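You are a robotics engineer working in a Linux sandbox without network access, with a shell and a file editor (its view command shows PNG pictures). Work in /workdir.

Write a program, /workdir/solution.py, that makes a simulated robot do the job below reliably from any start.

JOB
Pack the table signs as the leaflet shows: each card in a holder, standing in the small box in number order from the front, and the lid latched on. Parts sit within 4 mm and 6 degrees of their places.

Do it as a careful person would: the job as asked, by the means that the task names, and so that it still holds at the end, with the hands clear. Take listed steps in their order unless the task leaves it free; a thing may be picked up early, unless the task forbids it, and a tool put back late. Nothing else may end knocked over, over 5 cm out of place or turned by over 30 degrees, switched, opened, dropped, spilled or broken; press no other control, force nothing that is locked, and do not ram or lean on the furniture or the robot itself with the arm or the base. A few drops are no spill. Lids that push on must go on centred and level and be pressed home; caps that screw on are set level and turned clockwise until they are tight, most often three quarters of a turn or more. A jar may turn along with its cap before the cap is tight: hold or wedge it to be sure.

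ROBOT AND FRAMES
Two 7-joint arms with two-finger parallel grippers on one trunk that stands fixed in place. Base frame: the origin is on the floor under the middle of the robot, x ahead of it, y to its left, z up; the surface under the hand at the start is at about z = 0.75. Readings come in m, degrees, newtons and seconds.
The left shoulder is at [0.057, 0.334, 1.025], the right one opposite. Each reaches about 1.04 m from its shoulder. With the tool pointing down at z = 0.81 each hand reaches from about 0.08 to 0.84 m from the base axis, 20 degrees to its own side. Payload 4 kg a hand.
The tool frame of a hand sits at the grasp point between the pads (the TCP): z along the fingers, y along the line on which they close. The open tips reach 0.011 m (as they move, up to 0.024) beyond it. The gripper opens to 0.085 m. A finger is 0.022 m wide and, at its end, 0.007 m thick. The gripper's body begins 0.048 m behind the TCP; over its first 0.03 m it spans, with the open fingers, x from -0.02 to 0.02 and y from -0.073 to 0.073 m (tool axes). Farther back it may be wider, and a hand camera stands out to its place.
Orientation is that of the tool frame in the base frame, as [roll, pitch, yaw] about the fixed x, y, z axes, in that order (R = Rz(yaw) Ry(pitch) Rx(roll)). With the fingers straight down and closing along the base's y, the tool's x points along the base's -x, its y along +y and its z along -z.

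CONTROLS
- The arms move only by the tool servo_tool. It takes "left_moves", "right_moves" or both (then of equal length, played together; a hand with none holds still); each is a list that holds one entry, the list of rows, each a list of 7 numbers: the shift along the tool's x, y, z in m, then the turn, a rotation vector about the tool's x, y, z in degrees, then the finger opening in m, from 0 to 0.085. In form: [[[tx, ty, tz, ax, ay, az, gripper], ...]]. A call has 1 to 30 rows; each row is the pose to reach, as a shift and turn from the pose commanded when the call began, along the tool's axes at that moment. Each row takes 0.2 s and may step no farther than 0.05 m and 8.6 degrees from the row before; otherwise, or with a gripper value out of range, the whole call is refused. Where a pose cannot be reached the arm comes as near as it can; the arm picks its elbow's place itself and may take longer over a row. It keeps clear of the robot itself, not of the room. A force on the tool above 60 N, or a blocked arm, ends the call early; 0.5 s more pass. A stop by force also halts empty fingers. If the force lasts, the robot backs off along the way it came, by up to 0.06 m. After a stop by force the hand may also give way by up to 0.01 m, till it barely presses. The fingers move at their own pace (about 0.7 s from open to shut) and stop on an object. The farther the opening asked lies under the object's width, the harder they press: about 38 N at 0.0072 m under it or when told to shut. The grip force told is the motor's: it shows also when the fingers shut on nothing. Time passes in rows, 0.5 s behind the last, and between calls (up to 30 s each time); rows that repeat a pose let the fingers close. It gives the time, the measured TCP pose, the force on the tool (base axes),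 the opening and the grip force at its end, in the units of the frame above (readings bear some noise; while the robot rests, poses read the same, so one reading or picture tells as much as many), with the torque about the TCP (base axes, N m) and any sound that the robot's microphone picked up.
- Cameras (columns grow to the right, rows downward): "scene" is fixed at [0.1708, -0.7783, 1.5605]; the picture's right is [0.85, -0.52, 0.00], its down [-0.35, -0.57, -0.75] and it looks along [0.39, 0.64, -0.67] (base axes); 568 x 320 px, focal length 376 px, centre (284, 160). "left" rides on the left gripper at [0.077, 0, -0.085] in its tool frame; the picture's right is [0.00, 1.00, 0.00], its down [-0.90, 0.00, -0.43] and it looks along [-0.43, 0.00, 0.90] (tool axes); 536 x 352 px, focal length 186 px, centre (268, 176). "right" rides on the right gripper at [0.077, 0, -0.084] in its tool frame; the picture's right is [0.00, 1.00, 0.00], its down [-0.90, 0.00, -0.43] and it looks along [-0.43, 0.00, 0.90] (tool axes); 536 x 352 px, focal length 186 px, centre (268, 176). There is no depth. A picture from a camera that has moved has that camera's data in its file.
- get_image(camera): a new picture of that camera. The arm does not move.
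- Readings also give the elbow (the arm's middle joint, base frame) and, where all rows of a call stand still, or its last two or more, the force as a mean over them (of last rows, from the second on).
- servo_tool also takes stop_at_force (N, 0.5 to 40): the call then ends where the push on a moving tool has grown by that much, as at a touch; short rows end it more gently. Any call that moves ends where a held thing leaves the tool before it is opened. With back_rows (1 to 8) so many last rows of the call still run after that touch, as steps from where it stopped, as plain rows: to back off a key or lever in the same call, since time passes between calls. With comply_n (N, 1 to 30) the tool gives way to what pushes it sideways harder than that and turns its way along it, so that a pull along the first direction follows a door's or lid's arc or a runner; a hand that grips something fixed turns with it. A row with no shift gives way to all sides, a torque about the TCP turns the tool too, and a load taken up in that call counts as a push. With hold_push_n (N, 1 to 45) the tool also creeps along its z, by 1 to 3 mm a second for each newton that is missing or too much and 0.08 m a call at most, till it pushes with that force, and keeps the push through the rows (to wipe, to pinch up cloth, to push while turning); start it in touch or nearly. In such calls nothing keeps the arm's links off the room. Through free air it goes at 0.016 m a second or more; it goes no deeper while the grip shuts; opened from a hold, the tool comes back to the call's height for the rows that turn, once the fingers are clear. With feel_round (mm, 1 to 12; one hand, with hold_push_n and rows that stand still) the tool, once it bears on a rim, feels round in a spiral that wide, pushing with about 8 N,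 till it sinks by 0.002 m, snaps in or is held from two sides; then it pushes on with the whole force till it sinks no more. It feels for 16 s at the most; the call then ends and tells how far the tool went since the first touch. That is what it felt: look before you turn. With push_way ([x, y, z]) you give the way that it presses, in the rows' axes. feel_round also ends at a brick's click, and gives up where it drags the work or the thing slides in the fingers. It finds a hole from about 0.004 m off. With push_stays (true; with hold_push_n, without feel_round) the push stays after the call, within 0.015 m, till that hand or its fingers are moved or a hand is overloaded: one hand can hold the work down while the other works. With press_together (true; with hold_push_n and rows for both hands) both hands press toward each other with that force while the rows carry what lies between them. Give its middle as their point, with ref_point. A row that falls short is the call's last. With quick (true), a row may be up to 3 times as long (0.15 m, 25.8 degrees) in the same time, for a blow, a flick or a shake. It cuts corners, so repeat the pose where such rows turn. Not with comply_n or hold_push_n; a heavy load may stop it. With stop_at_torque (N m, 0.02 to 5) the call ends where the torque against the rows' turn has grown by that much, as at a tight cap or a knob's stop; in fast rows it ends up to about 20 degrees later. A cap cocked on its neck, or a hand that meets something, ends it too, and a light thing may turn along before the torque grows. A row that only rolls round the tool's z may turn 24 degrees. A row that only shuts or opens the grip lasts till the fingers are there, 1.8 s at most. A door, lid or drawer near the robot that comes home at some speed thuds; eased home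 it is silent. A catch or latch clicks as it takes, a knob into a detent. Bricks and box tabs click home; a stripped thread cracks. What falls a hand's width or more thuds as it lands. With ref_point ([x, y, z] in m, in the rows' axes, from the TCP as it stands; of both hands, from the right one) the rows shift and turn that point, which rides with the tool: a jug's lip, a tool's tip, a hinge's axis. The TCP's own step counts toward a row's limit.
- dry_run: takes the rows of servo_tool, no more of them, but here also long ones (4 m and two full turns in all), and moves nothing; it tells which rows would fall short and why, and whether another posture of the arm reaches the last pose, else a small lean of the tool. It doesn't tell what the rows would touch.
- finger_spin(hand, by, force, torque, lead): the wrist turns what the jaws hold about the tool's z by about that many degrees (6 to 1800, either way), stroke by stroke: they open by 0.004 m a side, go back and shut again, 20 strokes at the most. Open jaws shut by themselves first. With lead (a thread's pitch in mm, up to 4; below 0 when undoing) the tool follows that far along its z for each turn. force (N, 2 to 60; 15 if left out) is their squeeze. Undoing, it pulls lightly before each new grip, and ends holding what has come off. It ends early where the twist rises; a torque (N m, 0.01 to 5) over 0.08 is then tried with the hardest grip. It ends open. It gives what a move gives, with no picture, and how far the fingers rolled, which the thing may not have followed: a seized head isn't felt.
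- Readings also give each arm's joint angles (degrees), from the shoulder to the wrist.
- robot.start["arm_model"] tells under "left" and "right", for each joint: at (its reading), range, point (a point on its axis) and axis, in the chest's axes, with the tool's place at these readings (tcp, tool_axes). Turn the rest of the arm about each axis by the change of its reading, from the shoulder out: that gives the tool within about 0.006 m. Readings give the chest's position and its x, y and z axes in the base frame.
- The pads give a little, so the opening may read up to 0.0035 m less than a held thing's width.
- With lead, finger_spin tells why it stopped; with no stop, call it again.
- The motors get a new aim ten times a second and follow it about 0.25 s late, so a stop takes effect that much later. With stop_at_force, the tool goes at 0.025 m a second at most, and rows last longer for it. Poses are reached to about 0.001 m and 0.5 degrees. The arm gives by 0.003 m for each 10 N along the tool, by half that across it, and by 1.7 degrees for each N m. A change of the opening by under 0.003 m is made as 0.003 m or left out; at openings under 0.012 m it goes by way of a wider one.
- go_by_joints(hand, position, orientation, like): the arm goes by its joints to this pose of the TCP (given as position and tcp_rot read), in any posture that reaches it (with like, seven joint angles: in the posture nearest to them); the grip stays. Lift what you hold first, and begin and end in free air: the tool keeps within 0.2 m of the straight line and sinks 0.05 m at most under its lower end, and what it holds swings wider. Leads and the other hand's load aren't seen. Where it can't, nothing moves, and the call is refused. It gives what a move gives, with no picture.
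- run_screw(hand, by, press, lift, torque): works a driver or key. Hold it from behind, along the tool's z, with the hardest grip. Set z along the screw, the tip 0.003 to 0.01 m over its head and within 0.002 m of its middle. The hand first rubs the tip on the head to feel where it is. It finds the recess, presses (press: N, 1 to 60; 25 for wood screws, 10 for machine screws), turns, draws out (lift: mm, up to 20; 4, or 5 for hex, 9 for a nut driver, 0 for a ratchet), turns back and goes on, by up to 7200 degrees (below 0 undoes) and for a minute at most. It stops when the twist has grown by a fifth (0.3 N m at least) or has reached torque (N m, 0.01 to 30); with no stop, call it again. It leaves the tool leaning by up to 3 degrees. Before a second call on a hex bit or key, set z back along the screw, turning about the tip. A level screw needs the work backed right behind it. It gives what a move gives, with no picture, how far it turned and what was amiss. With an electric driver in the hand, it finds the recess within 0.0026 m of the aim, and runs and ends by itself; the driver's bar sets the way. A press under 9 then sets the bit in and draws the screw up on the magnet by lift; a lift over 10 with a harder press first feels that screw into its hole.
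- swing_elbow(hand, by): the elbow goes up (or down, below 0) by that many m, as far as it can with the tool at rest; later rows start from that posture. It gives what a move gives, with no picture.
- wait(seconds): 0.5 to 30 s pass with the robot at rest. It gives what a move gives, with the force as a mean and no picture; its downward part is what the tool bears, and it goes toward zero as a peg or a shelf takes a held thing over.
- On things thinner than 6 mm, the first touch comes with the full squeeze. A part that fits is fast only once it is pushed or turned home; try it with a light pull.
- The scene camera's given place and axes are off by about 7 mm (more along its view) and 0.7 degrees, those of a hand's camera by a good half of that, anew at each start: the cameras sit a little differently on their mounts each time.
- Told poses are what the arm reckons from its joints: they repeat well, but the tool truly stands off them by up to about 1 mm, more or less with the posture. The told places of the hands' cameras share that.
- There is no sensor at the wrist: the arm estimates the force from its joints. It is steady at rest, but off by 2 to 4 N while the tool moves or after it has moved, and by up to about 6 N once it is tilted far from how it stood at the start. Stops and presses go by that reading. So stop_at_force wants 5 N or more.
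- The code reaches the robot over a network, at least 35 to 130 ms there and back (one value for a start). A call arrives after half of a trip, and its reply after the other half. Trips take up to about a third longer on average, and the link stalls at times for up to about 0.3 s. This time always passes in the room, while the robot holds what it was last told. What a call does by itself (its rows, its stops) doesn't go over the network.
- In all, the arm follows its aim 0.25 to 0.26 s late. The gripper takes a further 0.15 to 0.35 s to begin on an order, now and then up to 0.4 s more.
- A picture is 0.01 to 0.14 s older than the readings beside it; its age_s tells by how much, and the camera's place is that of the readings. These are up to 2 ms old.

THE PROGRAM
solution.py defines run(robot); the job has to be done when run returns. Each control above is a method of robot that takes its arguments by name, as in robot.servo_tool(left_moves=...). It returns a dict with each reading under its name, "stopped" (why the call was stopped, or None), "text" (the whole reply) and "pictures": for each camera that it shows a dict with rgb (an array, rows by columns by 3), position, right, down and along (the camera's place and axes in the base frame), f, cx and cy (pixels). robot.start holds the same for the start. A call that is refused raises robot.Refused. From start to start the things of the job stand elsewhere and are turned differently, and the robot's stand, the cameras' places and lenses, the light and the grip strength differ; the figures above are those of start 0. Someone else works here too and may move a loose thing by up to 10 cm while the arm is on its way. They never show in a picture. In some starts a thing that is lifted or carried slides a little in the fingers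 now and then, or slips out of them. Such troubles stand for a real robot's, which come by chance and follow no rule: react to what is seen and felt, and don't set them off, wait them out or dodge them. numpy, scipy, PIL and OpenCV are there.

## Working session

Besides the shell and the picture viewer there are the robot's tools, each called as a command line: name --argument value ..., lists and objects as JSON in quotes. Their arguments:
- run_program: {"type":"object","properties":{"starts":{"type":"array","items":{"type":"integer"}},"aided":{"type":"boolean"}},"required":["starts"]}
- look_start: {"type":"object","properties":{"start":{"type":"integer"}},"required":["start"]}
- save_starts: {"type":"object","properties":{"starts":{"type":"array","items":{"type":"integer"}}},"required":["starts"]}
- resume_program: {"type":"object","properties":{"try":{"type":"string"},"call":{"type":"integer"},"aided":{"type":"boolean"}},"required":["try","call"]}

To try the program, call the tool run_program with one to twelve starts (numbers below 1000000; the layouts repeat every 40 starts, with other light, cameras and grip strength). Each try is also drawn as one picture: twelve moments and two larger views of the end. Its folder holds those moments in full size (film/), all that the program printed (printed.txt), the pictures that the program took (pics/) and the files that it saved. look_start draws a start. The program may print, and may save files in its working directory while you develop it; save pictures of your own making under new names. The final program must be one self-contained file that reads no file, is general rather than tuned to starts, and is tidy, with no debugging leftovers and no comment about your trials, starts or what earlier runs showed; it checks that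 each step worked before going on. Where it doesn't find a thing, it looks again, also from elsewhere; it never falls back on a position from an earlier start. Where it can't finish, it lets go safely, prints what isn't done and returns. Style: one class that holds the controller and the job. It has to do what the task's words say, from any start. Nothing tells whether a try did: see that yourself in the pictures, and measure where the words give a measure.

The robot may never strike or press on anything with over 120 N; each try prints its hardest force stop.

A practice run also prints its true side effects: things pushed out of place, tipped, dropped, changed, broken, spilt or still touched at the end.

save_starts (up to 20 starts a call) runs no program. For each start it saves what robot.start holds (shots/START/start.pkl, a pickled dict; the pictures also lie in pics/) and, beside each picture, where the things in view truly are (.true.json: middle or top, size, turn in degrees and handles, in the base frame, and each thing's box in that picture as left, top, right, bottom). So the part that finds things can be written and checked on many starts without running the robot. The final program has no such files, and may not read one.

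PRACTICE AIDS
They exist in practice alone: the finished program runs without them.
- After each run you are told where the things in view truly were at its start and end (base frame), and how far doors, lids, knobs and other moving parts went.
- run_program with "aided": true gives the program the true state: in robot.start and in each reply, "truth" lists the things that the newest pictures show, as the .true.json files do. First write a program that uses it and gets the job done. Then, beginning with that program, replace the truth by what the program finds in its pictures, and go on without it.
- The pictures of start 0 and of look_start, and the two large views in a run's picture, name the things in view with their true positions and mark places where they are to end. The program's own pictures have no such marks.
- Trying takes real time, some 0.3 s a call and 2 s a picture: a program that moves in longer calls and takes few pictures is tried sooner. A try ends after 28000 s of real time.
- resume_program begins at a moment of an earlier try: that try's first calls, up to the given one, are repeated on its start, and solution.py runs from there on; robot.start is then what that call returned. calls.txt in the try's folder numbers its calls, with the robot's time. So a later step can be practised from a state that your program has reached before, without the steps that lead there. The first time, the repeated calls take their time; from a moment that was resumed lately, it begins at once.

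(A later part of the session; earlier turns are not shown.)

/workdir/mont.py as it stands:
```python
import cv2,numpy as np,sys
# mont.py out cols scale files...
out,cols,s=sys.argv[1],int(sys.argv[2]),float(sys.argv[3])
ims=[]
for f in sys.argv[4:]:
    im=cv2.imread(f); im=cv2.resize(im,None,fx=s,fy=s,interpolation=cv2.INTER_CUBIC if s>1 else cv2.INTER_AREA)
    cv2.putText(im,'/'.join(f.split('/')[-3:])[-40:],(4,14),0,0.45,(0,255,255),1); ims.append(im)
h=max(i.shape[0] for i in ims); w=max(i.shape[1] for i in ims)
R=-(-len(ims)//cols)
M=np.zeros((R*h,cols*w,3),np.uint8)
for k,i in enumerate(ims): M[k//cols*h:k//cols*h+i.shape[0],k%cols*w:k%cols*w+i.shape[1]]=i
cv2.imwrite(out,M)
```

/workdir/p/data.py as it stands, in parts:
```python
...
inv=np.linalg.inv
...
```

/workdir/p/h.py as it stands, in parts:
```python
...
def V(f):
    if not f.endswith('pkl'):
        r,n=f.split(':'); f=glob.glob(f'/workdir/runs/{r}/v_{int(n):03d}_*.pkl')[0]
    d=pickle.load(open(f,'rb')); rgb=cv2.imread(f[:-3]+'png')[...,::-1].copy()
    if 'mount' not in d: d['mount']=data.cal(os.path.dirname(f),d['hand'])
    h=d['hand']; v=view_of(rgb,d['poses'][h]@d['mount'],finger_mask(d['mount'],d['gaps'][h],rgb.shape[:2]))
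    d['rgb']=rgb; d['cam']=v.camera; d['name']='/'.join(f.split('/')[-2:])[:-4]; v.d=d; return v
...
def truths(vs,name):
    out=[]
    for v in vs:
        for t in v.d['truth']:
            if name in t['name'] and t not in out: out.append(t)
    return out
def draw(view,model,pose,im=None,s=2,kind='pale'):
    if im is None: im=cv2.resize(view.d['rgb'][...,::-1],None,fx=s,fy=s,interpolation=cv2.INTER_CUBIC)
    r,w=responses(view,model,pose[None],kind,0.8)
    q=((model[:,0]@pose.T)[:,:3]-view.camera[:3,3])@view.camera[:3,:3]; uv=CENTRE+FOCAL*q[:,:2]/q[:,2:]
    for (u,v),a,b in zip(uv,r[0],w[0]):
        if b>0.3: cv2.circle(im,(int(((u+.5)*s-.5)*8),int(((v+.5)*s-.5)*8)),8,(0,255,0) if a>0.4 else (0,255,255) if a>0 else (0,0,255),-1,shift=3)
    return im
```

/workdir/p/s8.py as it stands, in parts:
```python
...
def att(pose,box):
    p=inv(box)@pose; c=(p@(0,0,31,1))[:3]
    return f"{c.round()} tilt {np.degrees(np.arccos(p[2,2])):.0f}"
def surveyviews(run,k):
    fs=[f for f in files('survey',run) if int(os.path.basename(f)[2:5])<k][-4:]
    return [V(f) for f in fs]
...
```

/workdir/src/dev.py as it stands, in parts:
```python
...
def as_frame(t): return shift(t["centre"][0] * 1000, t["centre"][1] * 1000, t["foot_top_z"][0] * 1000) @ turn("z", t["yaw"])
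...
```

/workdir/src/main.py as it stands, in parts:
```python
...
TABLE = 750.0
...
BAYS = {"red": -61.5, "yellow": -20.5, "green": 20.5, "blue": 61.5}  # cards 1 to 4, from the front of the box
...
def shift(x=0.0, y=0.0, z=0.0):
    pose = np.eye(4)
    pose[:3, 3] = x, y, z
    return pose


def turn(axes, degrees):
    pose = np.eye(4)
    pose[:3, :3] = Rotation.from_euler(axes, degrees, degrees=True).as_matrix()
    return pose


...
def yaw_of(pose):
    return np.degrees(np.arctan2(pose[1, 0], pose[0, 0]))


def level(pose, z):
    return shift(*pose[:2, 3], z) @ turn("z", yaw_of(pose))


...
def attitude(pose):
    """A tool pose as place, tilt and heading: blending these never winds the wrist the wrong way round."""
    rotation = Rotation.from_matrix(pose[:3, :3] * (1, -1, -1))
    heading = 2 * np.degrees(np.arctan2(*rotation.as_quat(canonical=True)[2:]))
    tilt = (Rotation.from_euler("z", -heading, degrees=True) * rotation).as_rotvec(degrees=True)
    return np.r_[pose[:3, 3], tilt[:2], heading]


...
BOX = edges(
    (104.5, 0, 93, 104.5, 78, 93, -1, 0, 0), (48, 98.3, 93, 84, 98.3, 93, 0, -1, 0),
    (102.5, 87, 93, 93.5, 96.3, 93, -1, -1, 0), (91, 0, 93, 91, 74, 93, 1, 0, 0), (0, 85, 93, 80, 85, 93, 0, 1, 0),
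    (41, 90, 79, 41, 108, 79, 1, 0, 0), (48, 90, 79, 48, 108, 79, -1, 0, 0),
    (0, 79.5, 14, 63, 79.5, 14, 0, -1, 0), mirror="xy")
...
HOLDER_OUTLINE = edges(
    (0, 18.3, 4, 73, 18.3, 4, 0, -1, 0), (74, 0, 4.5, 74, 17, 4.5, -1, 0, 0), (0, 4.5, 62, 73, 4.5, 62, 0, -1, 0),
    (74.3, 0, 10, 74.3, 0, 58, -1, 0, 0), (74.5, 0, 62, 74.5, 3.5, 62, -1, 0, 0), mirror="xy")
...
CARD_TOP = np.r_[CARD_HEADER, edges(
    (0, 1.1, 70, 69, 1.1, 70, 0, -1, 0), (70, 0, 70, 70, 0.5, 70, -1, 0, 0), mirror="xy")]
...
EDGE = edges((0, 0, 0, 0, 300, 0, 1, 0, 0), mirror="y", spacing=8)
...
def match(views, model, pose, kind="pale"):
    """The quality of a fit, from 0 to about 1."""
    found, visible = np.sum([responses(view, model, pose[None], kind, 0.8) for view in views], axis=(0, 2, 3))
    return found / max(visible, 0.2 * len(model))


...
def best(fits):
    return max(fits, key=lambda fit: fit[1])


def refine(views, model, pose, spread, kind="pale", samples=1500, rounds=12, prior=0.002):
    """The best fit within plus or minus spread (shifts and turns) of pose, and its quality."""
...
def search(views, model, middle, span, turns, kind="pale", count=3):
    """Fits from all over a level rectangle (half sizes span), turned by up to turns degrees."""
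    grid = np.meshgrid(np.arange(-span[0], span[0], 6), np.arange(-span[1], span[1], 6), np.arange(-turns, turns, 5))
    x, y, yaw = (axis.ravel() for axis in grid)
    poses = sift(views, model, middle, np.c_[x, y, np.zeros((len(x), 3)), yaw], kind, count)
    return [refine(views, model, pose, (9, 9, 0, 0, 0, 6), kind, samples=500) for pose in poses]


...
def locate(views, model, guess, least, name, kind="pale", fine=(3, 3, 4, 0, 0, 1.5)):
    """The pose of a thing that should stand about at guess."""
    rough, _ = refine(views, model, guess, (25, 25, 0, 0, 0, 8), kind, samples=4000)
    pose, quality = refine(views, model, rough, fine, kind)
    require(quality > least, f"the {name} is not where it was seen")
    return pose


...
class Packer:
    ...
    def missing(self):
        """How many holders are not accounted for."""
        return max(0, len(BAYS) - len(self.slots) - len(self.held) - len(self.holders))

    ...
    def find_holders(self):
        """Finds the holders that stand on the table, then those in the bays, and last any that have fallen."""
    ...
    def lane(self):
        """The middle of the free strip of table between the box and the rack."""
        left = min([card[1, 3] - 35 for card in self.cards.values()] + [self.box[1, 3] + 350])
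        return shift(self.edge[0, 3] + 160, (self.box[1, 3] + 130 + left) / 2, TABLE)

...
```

View /workdir/v/a.png

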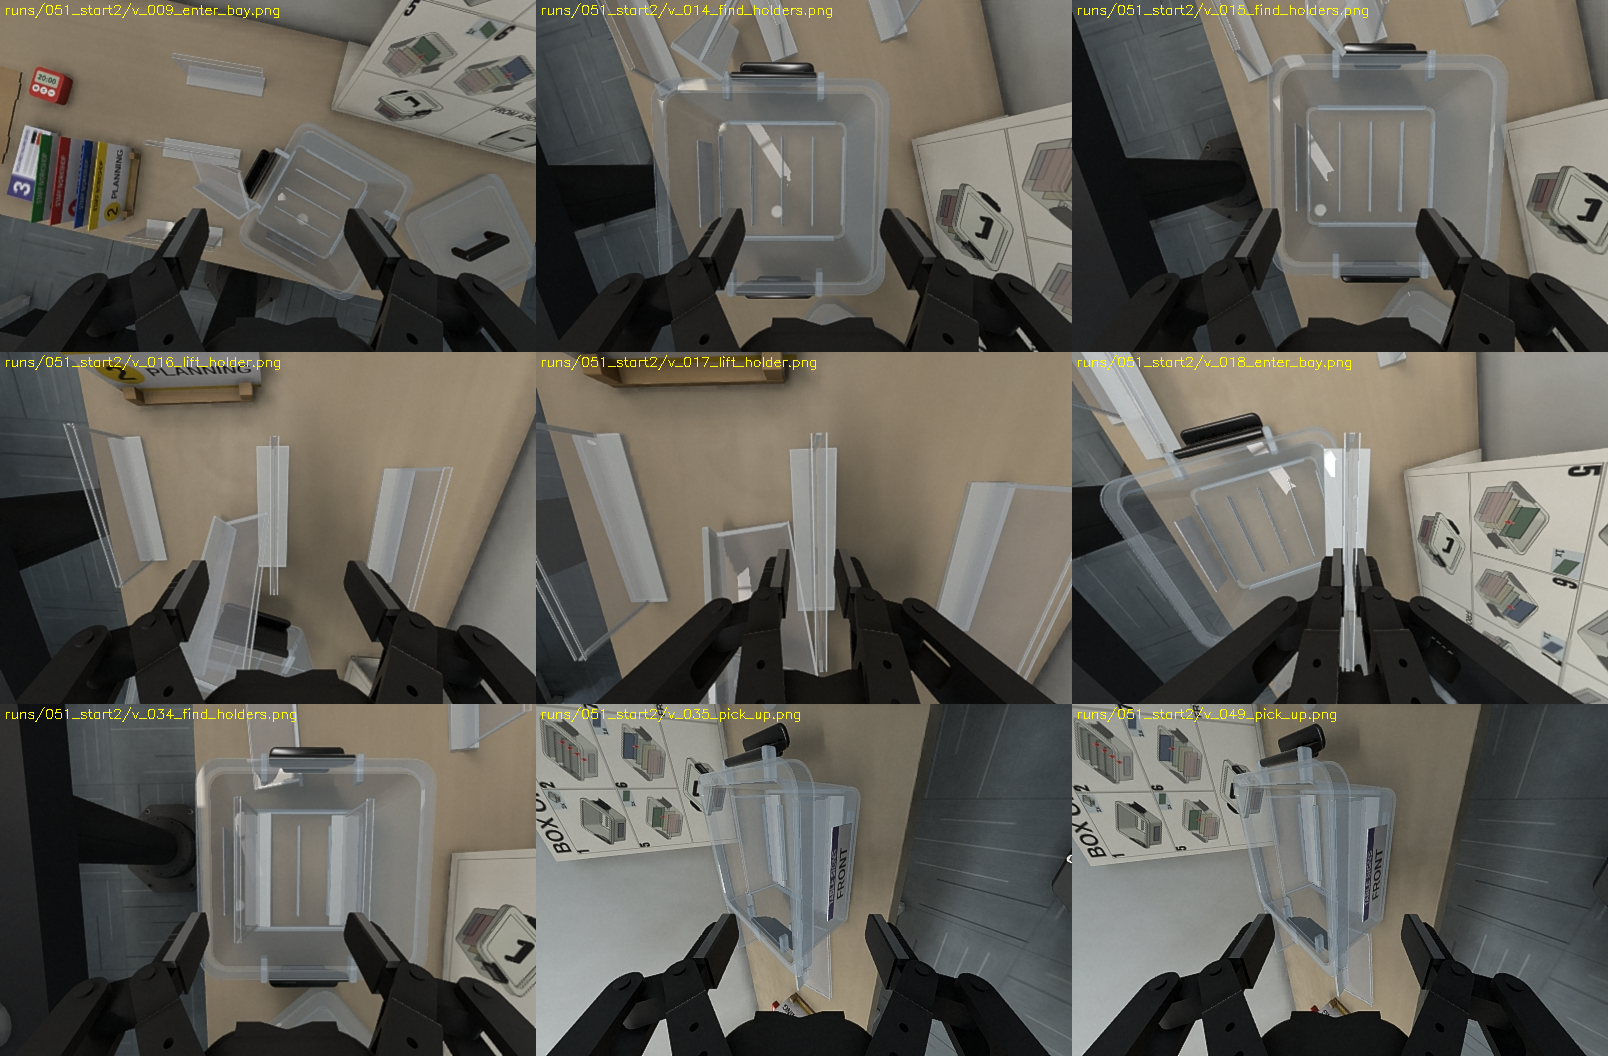

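View /workdir/v/b.png

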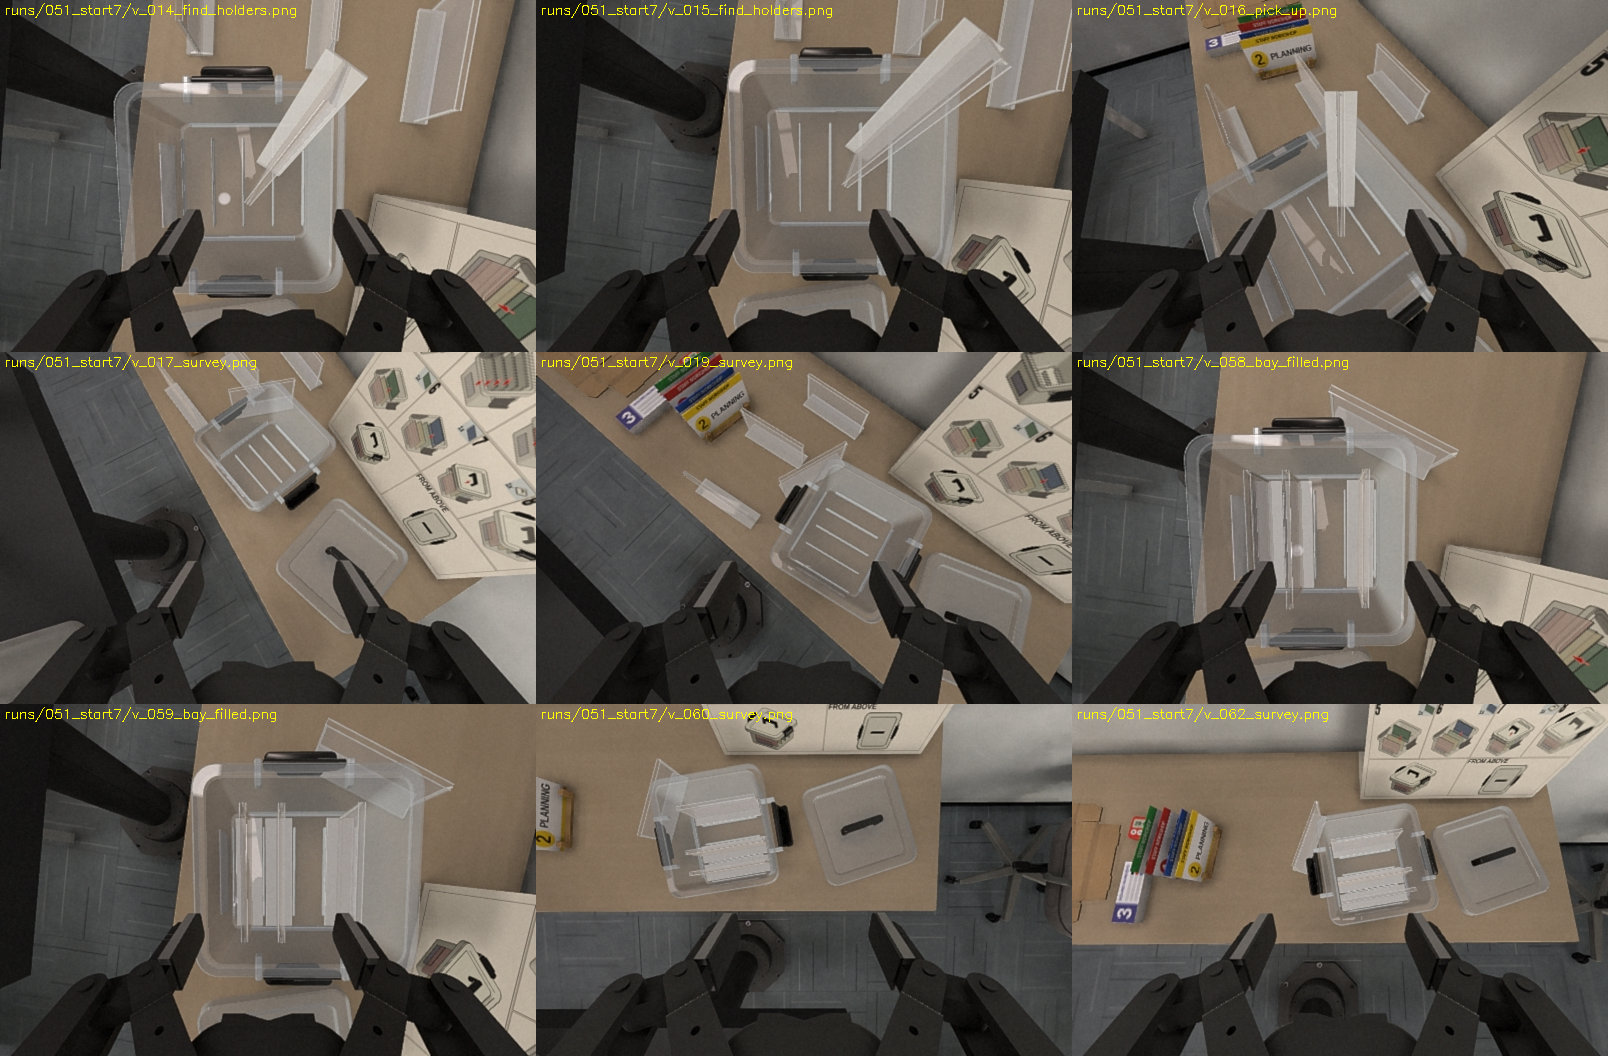

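```bash
cd /workdir; grep -n "pick_up\|approach" runs/051_start2/joints.txt | head -8; cat > p/s10.py <<'EOF'
from h import *
v=V('051_start2:35'); d=v.d; box=d['box']
print(box[:3,3], yaw_of(box), attitude(inv(box)@d['poses']['left']))
EOF
cd p; python s10.py; cd ..; grep -v "BOX\|EDGE" runs/051_start4/log.txt | cut -c1-170 | sed -n 1,45p; python mont.py v/a.png 3 1 runs/051_start4/v_0{09,14,23,35,41,44,50,51,53}_*.png
```

```text
19:19 approach [-30  13   0 100 -10  63  64] [ 35  64 -31  48  29  73  32]
45:45 approach [-26  12   4 100 -11  63  64] [ 28  69 -35  38  26  73  47]
76:76 approach [-21  12  10 100 -12  63  66] [ 37  55 -30  70  28  62  21]
100:100 pick_up [ 67  43 -13 106  81  56 -48] [-64  18 -45  99   5  62  49]
101:101 pick_up
102:102 pick_up [ 67  43 -13 106  81  56 -47] [-64  18 -45  99   5  62  49]
103:103 approach [ 62  46 -12 102  83  51 -45] [-64  18 -45  99   5  62  49]
104:104 approach [ 67  43 -13 106  82  56 -48] [-64  18 -45  99   5  62  49]
[ 534.5 -112.5  749.8] -1.077692598013509 [-130.6    1.1  116.    48.6    0.9  -91. ]
SURVEY call 2 t 14.3 picture 1
  7 lift_holder   HOLDER    pale   q 0.87 step [ 0.  0.  0.  0.  0. -0.] err [0.5 1.1 0. ] yaw 0.4 tilt 0
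  8 lift_holder   HOLDER    pale   q 0.84 step [ 0.4 -0.2  0.   0.   0.   0.1] err [0.9 0.9 0. ] yaw 0.5 tilt 0
SURVEY call 28 t 58.1 picture 10
 15 find_holders  HOLDER    pale   q 0.16 step [ 4.  -2.3  0.   0.   0.   1. ] err [-132.9  171.2  -38.2] yaw 40.6 tilt 90
 15 bay_filled    HOLDER    pale   q 0.16 step [ 4.  -2.3  0.   0.   0.   1. ] err [-132.9  171.1  -38.2] yaw 40.5 tilt 90
 16 lift_holder   HOLDER    pale   q 0.87 step [ 0. -0.  0.  0.  0. -0.] err [0.4 0.9 0. ] yaw 0.4 tilt 0
 17 lift_holder   HOLDER    pale   q 0.82 step [ 0.3 -0.2  0.   0.   0.   0.2] err [0.7 0.7 0. ] yaw 0.6 tilt 0
 18 enter_bay     HOLDER    pale   q 0.61 step [-0.2 -0.1 -0.4  0.  -0.3  0. ] err [ 0.4  0.  -1. ] yaw -0.2 tilt 10
    call 54 t 134.1 set_down [] stopped in row 26 (right hand): the force on the tool changed by as mu
    set down [ 0.3 -1.   0.3 -0.2 -0.1  0. ]
 20 bay_filled    HOLDER    pale   q 0.17 step [ 4.  -2.3  0.   0.   0.   0.9] err [  6.7 120.6   0.7] yaw 1.5 tilt 0
 20 bay_filled    HOLDER    pale   q 0.52 step [ 1.  -0.   0.   0.   0.   0.3] err [1.7 0.  0.7] yaw 0.9 tilt 0
 20 bay_filled    HOLDER    pale   q 0.17 step [ 4.  -2.3  0.   0.   0.   1. ] err [  6.7 120.6   0.7] yaw 1.6 tilt 0
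 20 bay_filled    HOLDER    pale   q 0.52 step [1.1 0.  0.  0.  0.  0.3] err [1.7 0.  0.7] yaw 0.9 tilt 0
 21 lift_holder   HOLDER    pale   q 0.82 step [ 0.  0.  0.  0.  0. -0.] err [0.4 0.4 0. ] yaw 0.6 tilt 0
 22 lift_holder   HOLDER    pale   q 0.81 step [ 0.3 -0.2  0.   0.   0.   0.1] err [0.7 0.2 0. ] yaw 0.8 tilt 0
    call 71 t 154.9 release ['heard: thud'] 
SURVEY call 74 t 158.9 picture 24
 29 find_holders  HOLDER    pale   q 0.17 step [ 4.  -2.8  0.   0.   0.   0.6] err [  5.6 120.3   0.7] yaw 1.2 tilt 0
 29 find_holders  HOLDER    pale   q 0.60 step [ 0.9 -0.2  0.   0.   0.   0.1] err [ 1.3 -0.   0.7] yaw 0.8 tilt 0
 29 bay_filled    HOLDER    pale   q 0.17 step [ 4.  -2.8  0.   0.   0.   0.5] err [  5.4 120.3   0.7] yaw 1.1 tilt 0
 29 bay_filled    HOLDER    pale   q 0.60 step [ 0.8 -0.2  0.   0.   0.   0.1] err [ 1.2 -0.   0.7] yaw 0.8 tilt 0
 30 lift_holder   HOLDER    pale   q 0.77 step [ 0.1  0.   0.   0.   0.  -0. ] err [0.8 0.7 0. ] yaw 0.7 tilt 0
 31 lift_holder   HOLDER    pale   q 0.80 step [-0.6  0.   0.   0.   0.   0.1] err [0.3 0.8 0. ] yaw 0.8 tilt 0
 32 enter_bay     HOLDER    pale   q 0.56 step [-0.4 -0.  -1.1 -0.   1.  -0. ] err [ 0.3  0.5 -1. ] yaw 0.6 tilt 10
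    call 100 t 236.7 set_down [] stopped in row 26 (right hand): the force on the tool changed by as mu
    set down [-0.2 -0.5 -0.6 -0.1  0.   0.3]
 34 bay_filled    HOLDER    pale   q 0.47 step [-4.   0.4  0.   0.   0.   0.7] err [-3.2  0.7  0.9] yaw 0.4 tilt 0
 34 bay_filled    HOLDER    pale   q 0.61 step [ 0.5 -0.1  0.   0.   0.   0.3] err [1.3 0.2 0.9] yaw -0.0 tilt 0
 34 bay_filled    HOLDER    pale   q 0.47 step [-4.   0.4  0.   0.   0.   0.7] err [-3.2  0.7  0.9] yaw 0.4 tilt 0
 34 bay_filled    HOLDER    pale   q 0.61 step [ 0.5 -0.1  0.   0.   0.   0.3] err [1.2 0.2 0.9] yaw -0.0 tilt 0
 35 pick_up       HOLDER_SIDE pale   q 0.93 step [-1.1 -2.8  1.8 -0.7  0.7 -0.1] err [-0.1 -3.1  2.1] yaw 0.7 tilt 104
SURVEY call 114 t 255.7 picture 36
 41 find_holders  HOLDER    pale   q 0.48 step [-4.   0.4  0.   0.   0.   0.5] err [-3.6  0.6  0.6] yaw 0.2 tilt 0
 41 find_holders  HOLDER    pale   q 0.58 step [ 0.8 -0.2  0.   0.   0.   0.2] err [1.2 0.1 0.6] yaw -0.1 tilt 0
 41 bay_filled    HOLDER    pale   q 0.48 step [-4.   0.4  0.   0.   0.   0.5] err [-3.6  0.5  0.7] yaw 0.2 tilt 0
 41 bay_filled    HOLDER    pale   q 0.58 step [ 0.8 -0.1  0.   0.   0.   0.2] err [1.2 0.1 0.7] yaw -0.1 tilt 0
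 42 pick_up       HOLDER_SIDE pale   q 1.06 step [ 1.5 -3.9  1.7  0.6  0.   1.2] err [-0.4  0.5 -0.5] yaw 0.0 tilt 104
    call 137 t 333.1 set_down [] stopped in row 8 (right hand): the force on the tool changed by as muc
    set down [ 1.2 -1.2 -0.9 -0.3 -0.5  0.3]
 44 bay_filled    HOLDER    pale   q 0.51 step [-4.   0.5  0.   0.   0.   0.3] err [-4.1  0.6  0.9] yaw 0.1 tilt 0
 44 bay_filled    HOLDER    pale   q 0.57 step [ 0.9  0.   0.   0.   0.  -0. ] err [1.1 0.2 0.9] yaw -0.2 tilt 0
SURVEY call 145 t 342.3 picture 45
 50 find_holders  HOLDER    pale   q 0.48 step [-4.   0.4  0.   0.   0.   0.6] err [-3.8  0.4  0.9] yaw 0.2 tilt 0
```

View /workdir/v/a.png

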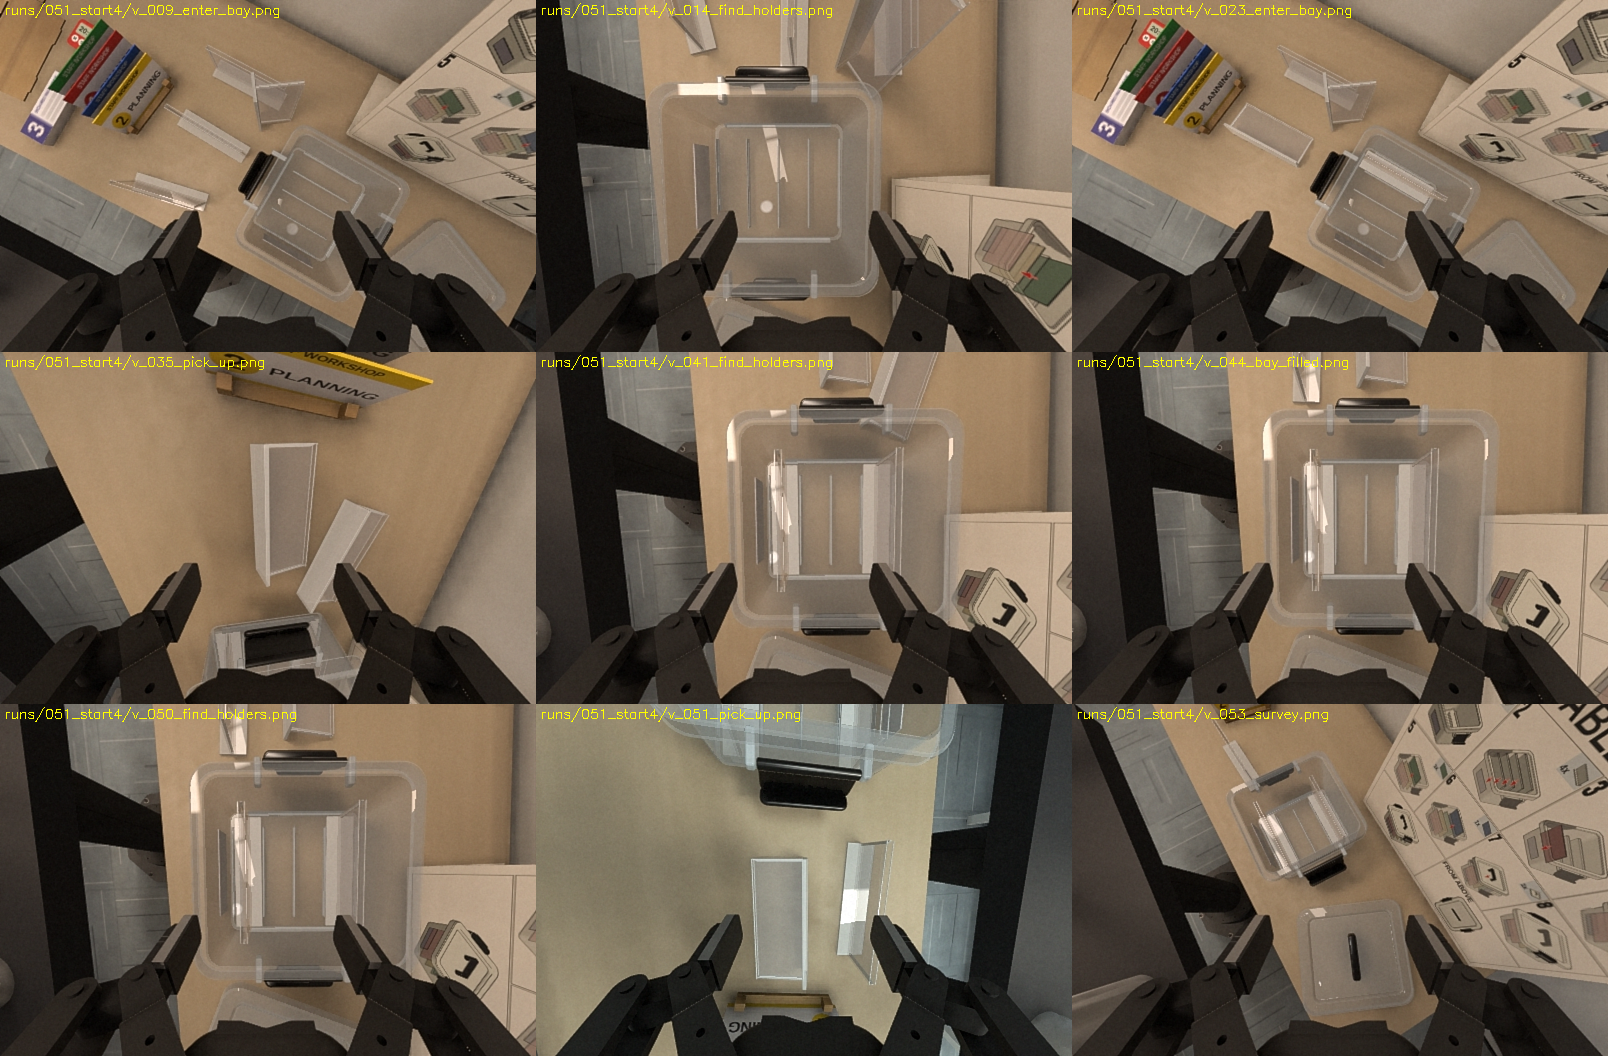

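```bash
cd /workdir; for b in $(ls runs | cut -c1-3 | sort -u); do n=$(ls -d runs/${b}_* | wc -l); x=$(grep -l "^class X" runs/${b}_*/solution.py 2>/dev/null | wc -l); r=$(grep -l "^RESUME" runs/${b}_*/solution.py 2>/dev/null| wc -l); [ $x = 0 ] && [ $r = 0 ] && [ $n -gt 2 ] && echo -n "$b:$n "; done; echo; for d in runs/0[2-4]*; do grep -q "^class X\|^RESUME" $d/solution.py && continue; grep -H "held thing left" $d/log.txt 2>/dev/null | sed 's/runs.//; s/.log.txt: *call//; s/stopped in//' | cut -c1-90; done
```

```text
026:6 027:12 035:12 039:6 046:12 
034_start40 25 t 47.6 fill_bay []  row 1 (right hand): the held thing left the tool; the c
034_start40 226 t 324.7 take_card []  row 5 (left hand): the held thing left the tool; the
034_start40 258 t 375.6 survey ['heard: thud']  row 9 (left hand): the held thing left the
035_start87 185 t 283.1 measure_card ['heard: thud']  row 5 (left hand): the held thing le
035_start89 48 t 80.7 fill_bay []  row 4 (right hand): the held thing left the tool; the c
035_start89 88 t 151.4 fill_bay []  row 5 (right hand): the held thing left the tool; the 
039_start86 86 t 145.2 survey []  row 1 (right hand): the held thing left the tool; the co
039_start86 109 t 183.5 enter_bay ['heard: thud']  row 4 (right hand): the held thing left
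039_start94 63 t 118.7 enter_bay []  row 4 (right hand): the held thing left the tool; the
046_start101 185 t 321.0 measure_card []  row 7 (left hand): the held thing left the tool;
046_start102 220 t 408.1 measure_card ['heard: thud']  row 15 (right hand): the held thing
046_start109 104 t 173.5 take_card []  row 6 (left hand): the held thing left the tool; th
```

```bash
cd /workdir/p; cat > s11.py <<'EOF'
from s8 import *
import sys
class P(Packer):
    def __init__(s, run, k):
        s.vs=[V(f'{run}:{k}'),V(f'{run}:{k+1}')]
        s.overview=surveyviews(run,k); s.box=locate(s.vs,BOX,level(s.vs[1].d['box'],TABLE),0.2,'box')
        s.edge,_=refine(s.overview, EDGE, shift(450, 0, TABLE), (170, 0, 0, 0, 0, 3), "bright", samples=4000)
        s.cards={}; s.held={}; s.slots=dict(s.vs[0].d['slots']); s.holders=[]
        for colour in BAYS:
            card, quality = best(search(s.overview, CARD_TOP, shift(620, 260, TABLE + 6), (270, 220), 50, colour))
            if quality > 0.27: s.cards[colour] = card
    def inspect(s,hand): return s.vs
    def add_holders(s,fits):
        print('   fits',' | '.join(f'{q:.2f} '+att(p,s.box) for p,q in sorted(fits,key=lambda f:-f[1])[:6]))
        super().add_holders(fits)
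for c in sys.argv[1:]:
    run,k=c.split(':'); p=P(run,int(k))
    tr={tuple((inv(p.box)@np.r_[np.multiply(t['centre'],1000),1])[:3].round().astype(int).tolist()):t['tilt'] for t in truths(p.overview+p.vs,'holder')}
    print(c,list(p.slots),tr, 'lane',(inv(p.box)@p.lane())[:2,3]); t=time.time()
    p.find_holders()
    print('   ->',[att(h,p.box) for h in p.holders],list(p.slots),'missing',p.missing(),round(time.time()-t))
EOF
ls ../runs/051_start6/v_03[2-9]*.png; (python s11.py 051_start2:14 051_start4:14 051_start4:49 > /tmp/o1 &  python s11.py 051_start6:37 051_start1:36 051_start4:28 > /tmp/o2; wait; cat /tmp/o1 /tmp/o2)
```

```text
../runs/051_start6/v_032_enter_bay.png
../runs/051_start6/v_033_survey.png
../runs/051_start6/v_034_survey.png
../runs/051_start6/v_035_survey.png
../runs/051_start6/v_036_survey.png
../runs/051_start6/v_037_find_holders.png
../runs/051_start6/v_038_find_holders.png
../runs/051_start6/v_039_lift_holder.png
051_start2:14 [] {(-173, 188, 31): 0, (-40, 168, 76): 63, (-20, 233, 31): 0, (124, 260, 31): 0} lane [-63.  216.2]
   fits 0.76 [123. 261.  31.] tilt 0 | 0.59 [-21. 234.  31.] tilt 0 | 0.57 [-173.  189.   31.] tilt 0 | 0.43 [119. 275.  31.] tilt 0
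   fits 0.54 [-42. 167.  76.] tilt 61
   -> ['[123. 261.  31.] tilt 0', '[-21. 234.  31.] tilt 0', '[-173.  189.   31.] tilt 0', '[-42. 167.  76.] tilt 61'] [] missing 0 39
051_start4:14 [] {(-114, 248, 30): 0, (110, 140, 73): 90, (24, 228, 30): 0, (147, 216, 30): 0} lane [-26.9 230.6]
   fits 0.60 [145. 218.  30.] tilt 0 | 0.49 [ 23. 229.  30.] tilt 0 | 0.46 [-114.  248.   30.] tilt 0
   fits 
   -> ['[145. 218.  30.] tilt nan', '[ 23. 229.  30.] tilt 0', '[-115.  248.   30.] tilt 0'] [] missing 1 35
051_start4:49 ['blue', 'red'] {(19, 251, 10): 104, (-77, 230, 30): 0, (62, 0, 34): 0, (-62, 0, 34): 0} lane [-27.1 230.7]
   fits 
   fits 0.77 [ 18. 252.   8.] tilt 99 | 0.77 [ 18. 252.   8.] tilt 99 | 0.66 [ 19. 252.  22.] tilt 102 | 0.64 [ 17. 252.  10.] tilt 104 | 0.62 [ 18. 248.  14.] tilt 101 | 0.48 [-42. 251.  12.] tilt 74
   -> ['[ 18. 252.   8.] tilt 99', '[-42. 251.  12.] tilt 74'] ['blue', 'red'] missing 0 34
051_start6:37 ['blue'] {(-118, 223, 31): 0, (62, 0, 35): 0, (-69, 28, 84): 56, (235, 184, 31): 0} lane [-15.2 223.4]
   fits 0.77 [234. 185.  31.] tilt 0 | 0.58 [-119.  225.   31.] tilt nan
   fits 
   -> ['[234. 185.  31.] tilt 0', '[-119.  225.   31.] tilt nan'] ['blue'] missing 1 39
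051_start1:36 ['blue'] {(-138, 219, 31): 0, (-45, 153, 77): 51, (63, 0, 35): 0, (160, 170, 31): 0} lane [-29.2 223.4]
   fits 0.66 [160. 170.  31.] tilt 0 | 0.50 [-138.  220.   31.] tilt 0 | 0.43 [160. 187.  31.] tilt 0
   fits 0.48 [-45. 153.  77.] tilt 50
   -> ['[160. 170.  31.] tilt 0', '[-138.  220.   31.] tilt 0', '[-45. 153.  77.] tilt 50'] ['blue'] missing 0 34
051_start4:28 ['blue'] {(13, 251, 10): 104, (110, 140, 73): 90, (62, 0, 34): 0, (147, 216, 30): 0} lane [-26.9 232.6]
   fits 0.64 [146. 218.  30.] tilt nan
   fits 0.68 [ 14. 251.  10.] tilt 100 | 0.68 [ 14. 251.  10.] tilt 100 | 0.65 [ 13. 252.  14.] tilt 101 | 0.59 [ 13. 252.  10.] tilt 104 | 0.45 [ 12. 255.  29.] tilt 103 | 0.42 [ 31. 254.  29.] tilt 8
   -> ['[146. 218.  30.] tilt 0', '[ 14. 251.  10.] tilt 100', '[ 31. 254.  29.] tilt 8'] ['blue'] missing 0 34/workdir/p/s8.py:5: RuntimeWarning: invalid value encountered in arccos
  return f"{c.round()} tilt {np.degrees(np.arccos(p[2,2])):.0f}"
/workdir/p/s8.py:5: RuntimeWarning: invalid value encountered in arccos
  return f"{c.round()} tilt {np.degrees(np.arccos(p[2,2])):.0f}"
```

```bash
cd /workdir/p; cat > s12.py <<'EOF'
import sys; sys.argv=sys.argv[:1]
from s11 import *
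p=P('051_start4',49)
t=[t for t in truths(p.overview+p.vs,'holder') if t['tilt']<3 and t['centre'][1]>0][0]
h,q=refine(p.overview,HOLDER_OUTLINE,level(as_frame(t),TABLE),(3,3,0,0,0,2)); print(t,q,[round(match([v],HOLDER_OUTLINE,h),2) for v in p.overview])
ims=[draw(v,HOLDER_OUTLINE,h) for v in p.overview]
p=P('051_start6',37)
vs=p.overview+p.vs
g=p.box@shift(-69,28,84)@turn('xyz',(0,-56,95))@shift(z=-31)
h,q=refine(vs,HOLDER_OUTLINE,g,(10,10,10,20,10,10),samples=8000,rounds=20); print(att(h,p.box),Rotation.from_matrix((inv(p.box)@h)[:3,:3]).as_euler('xyz',degrees=True),q,[round(match([v],HOLDER_OUTLINE,h),2) for v in vs])
ims+=[draw(v,HOLDER_OUTLINE,h) for v in p.vs]
cv2.imwrite('../v/a.png',cv2.resize(np.vstack([np.hstack(ims[k:k+2]) for k in (0,2,4)]),None,fx=.8,fy=.8,interpolation=cv2.INTER_AREA))
EOF
python s12.py; grep -n "^11[0-4] " ../runs/051_start4/joints.txt
```

```text
{'name': 'acrylic sign holder', 'centre': [0.46, 0.043, 0.781], 'size': [0.148, 0.036, 0.062], 'yaw': -95.0, 'tilt': 0, 'foot_top_z': [0.75, 0.812]} 0.34536058 [np.float32(0.36), np.float32(0.34), np.float32(0.42), np.float32(0.26)]
[-53.  39.  79.] tilt 48 [ 14.6 -45.8  93.6] 0.21577765 [np.float32(0.45), np.float32(0.04), np.float32(0.27), np.float32(0.08), np.float32(0.05), np.float32(0.25)]
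110:110 pick_up [-22  13  10 100 -12  63  66] [ 29  47 -29  76  34  58  23]
111:111 approach [-22  13  10 100 -12  63  66] [ 29  54 -27  79  39  50  20]
112:112 grasp [-22  13  10 100 -12  63  66] [ 29  54 -28  78  39  50  20]
113:113 grasp [-22  13  10 100 -12  63  66] [ 29  54 -27  79  39  50  20]
114:114 grasp [-22  13  10 100 -12  63  66] [ 29  50 -29  78  37  54  21]
```

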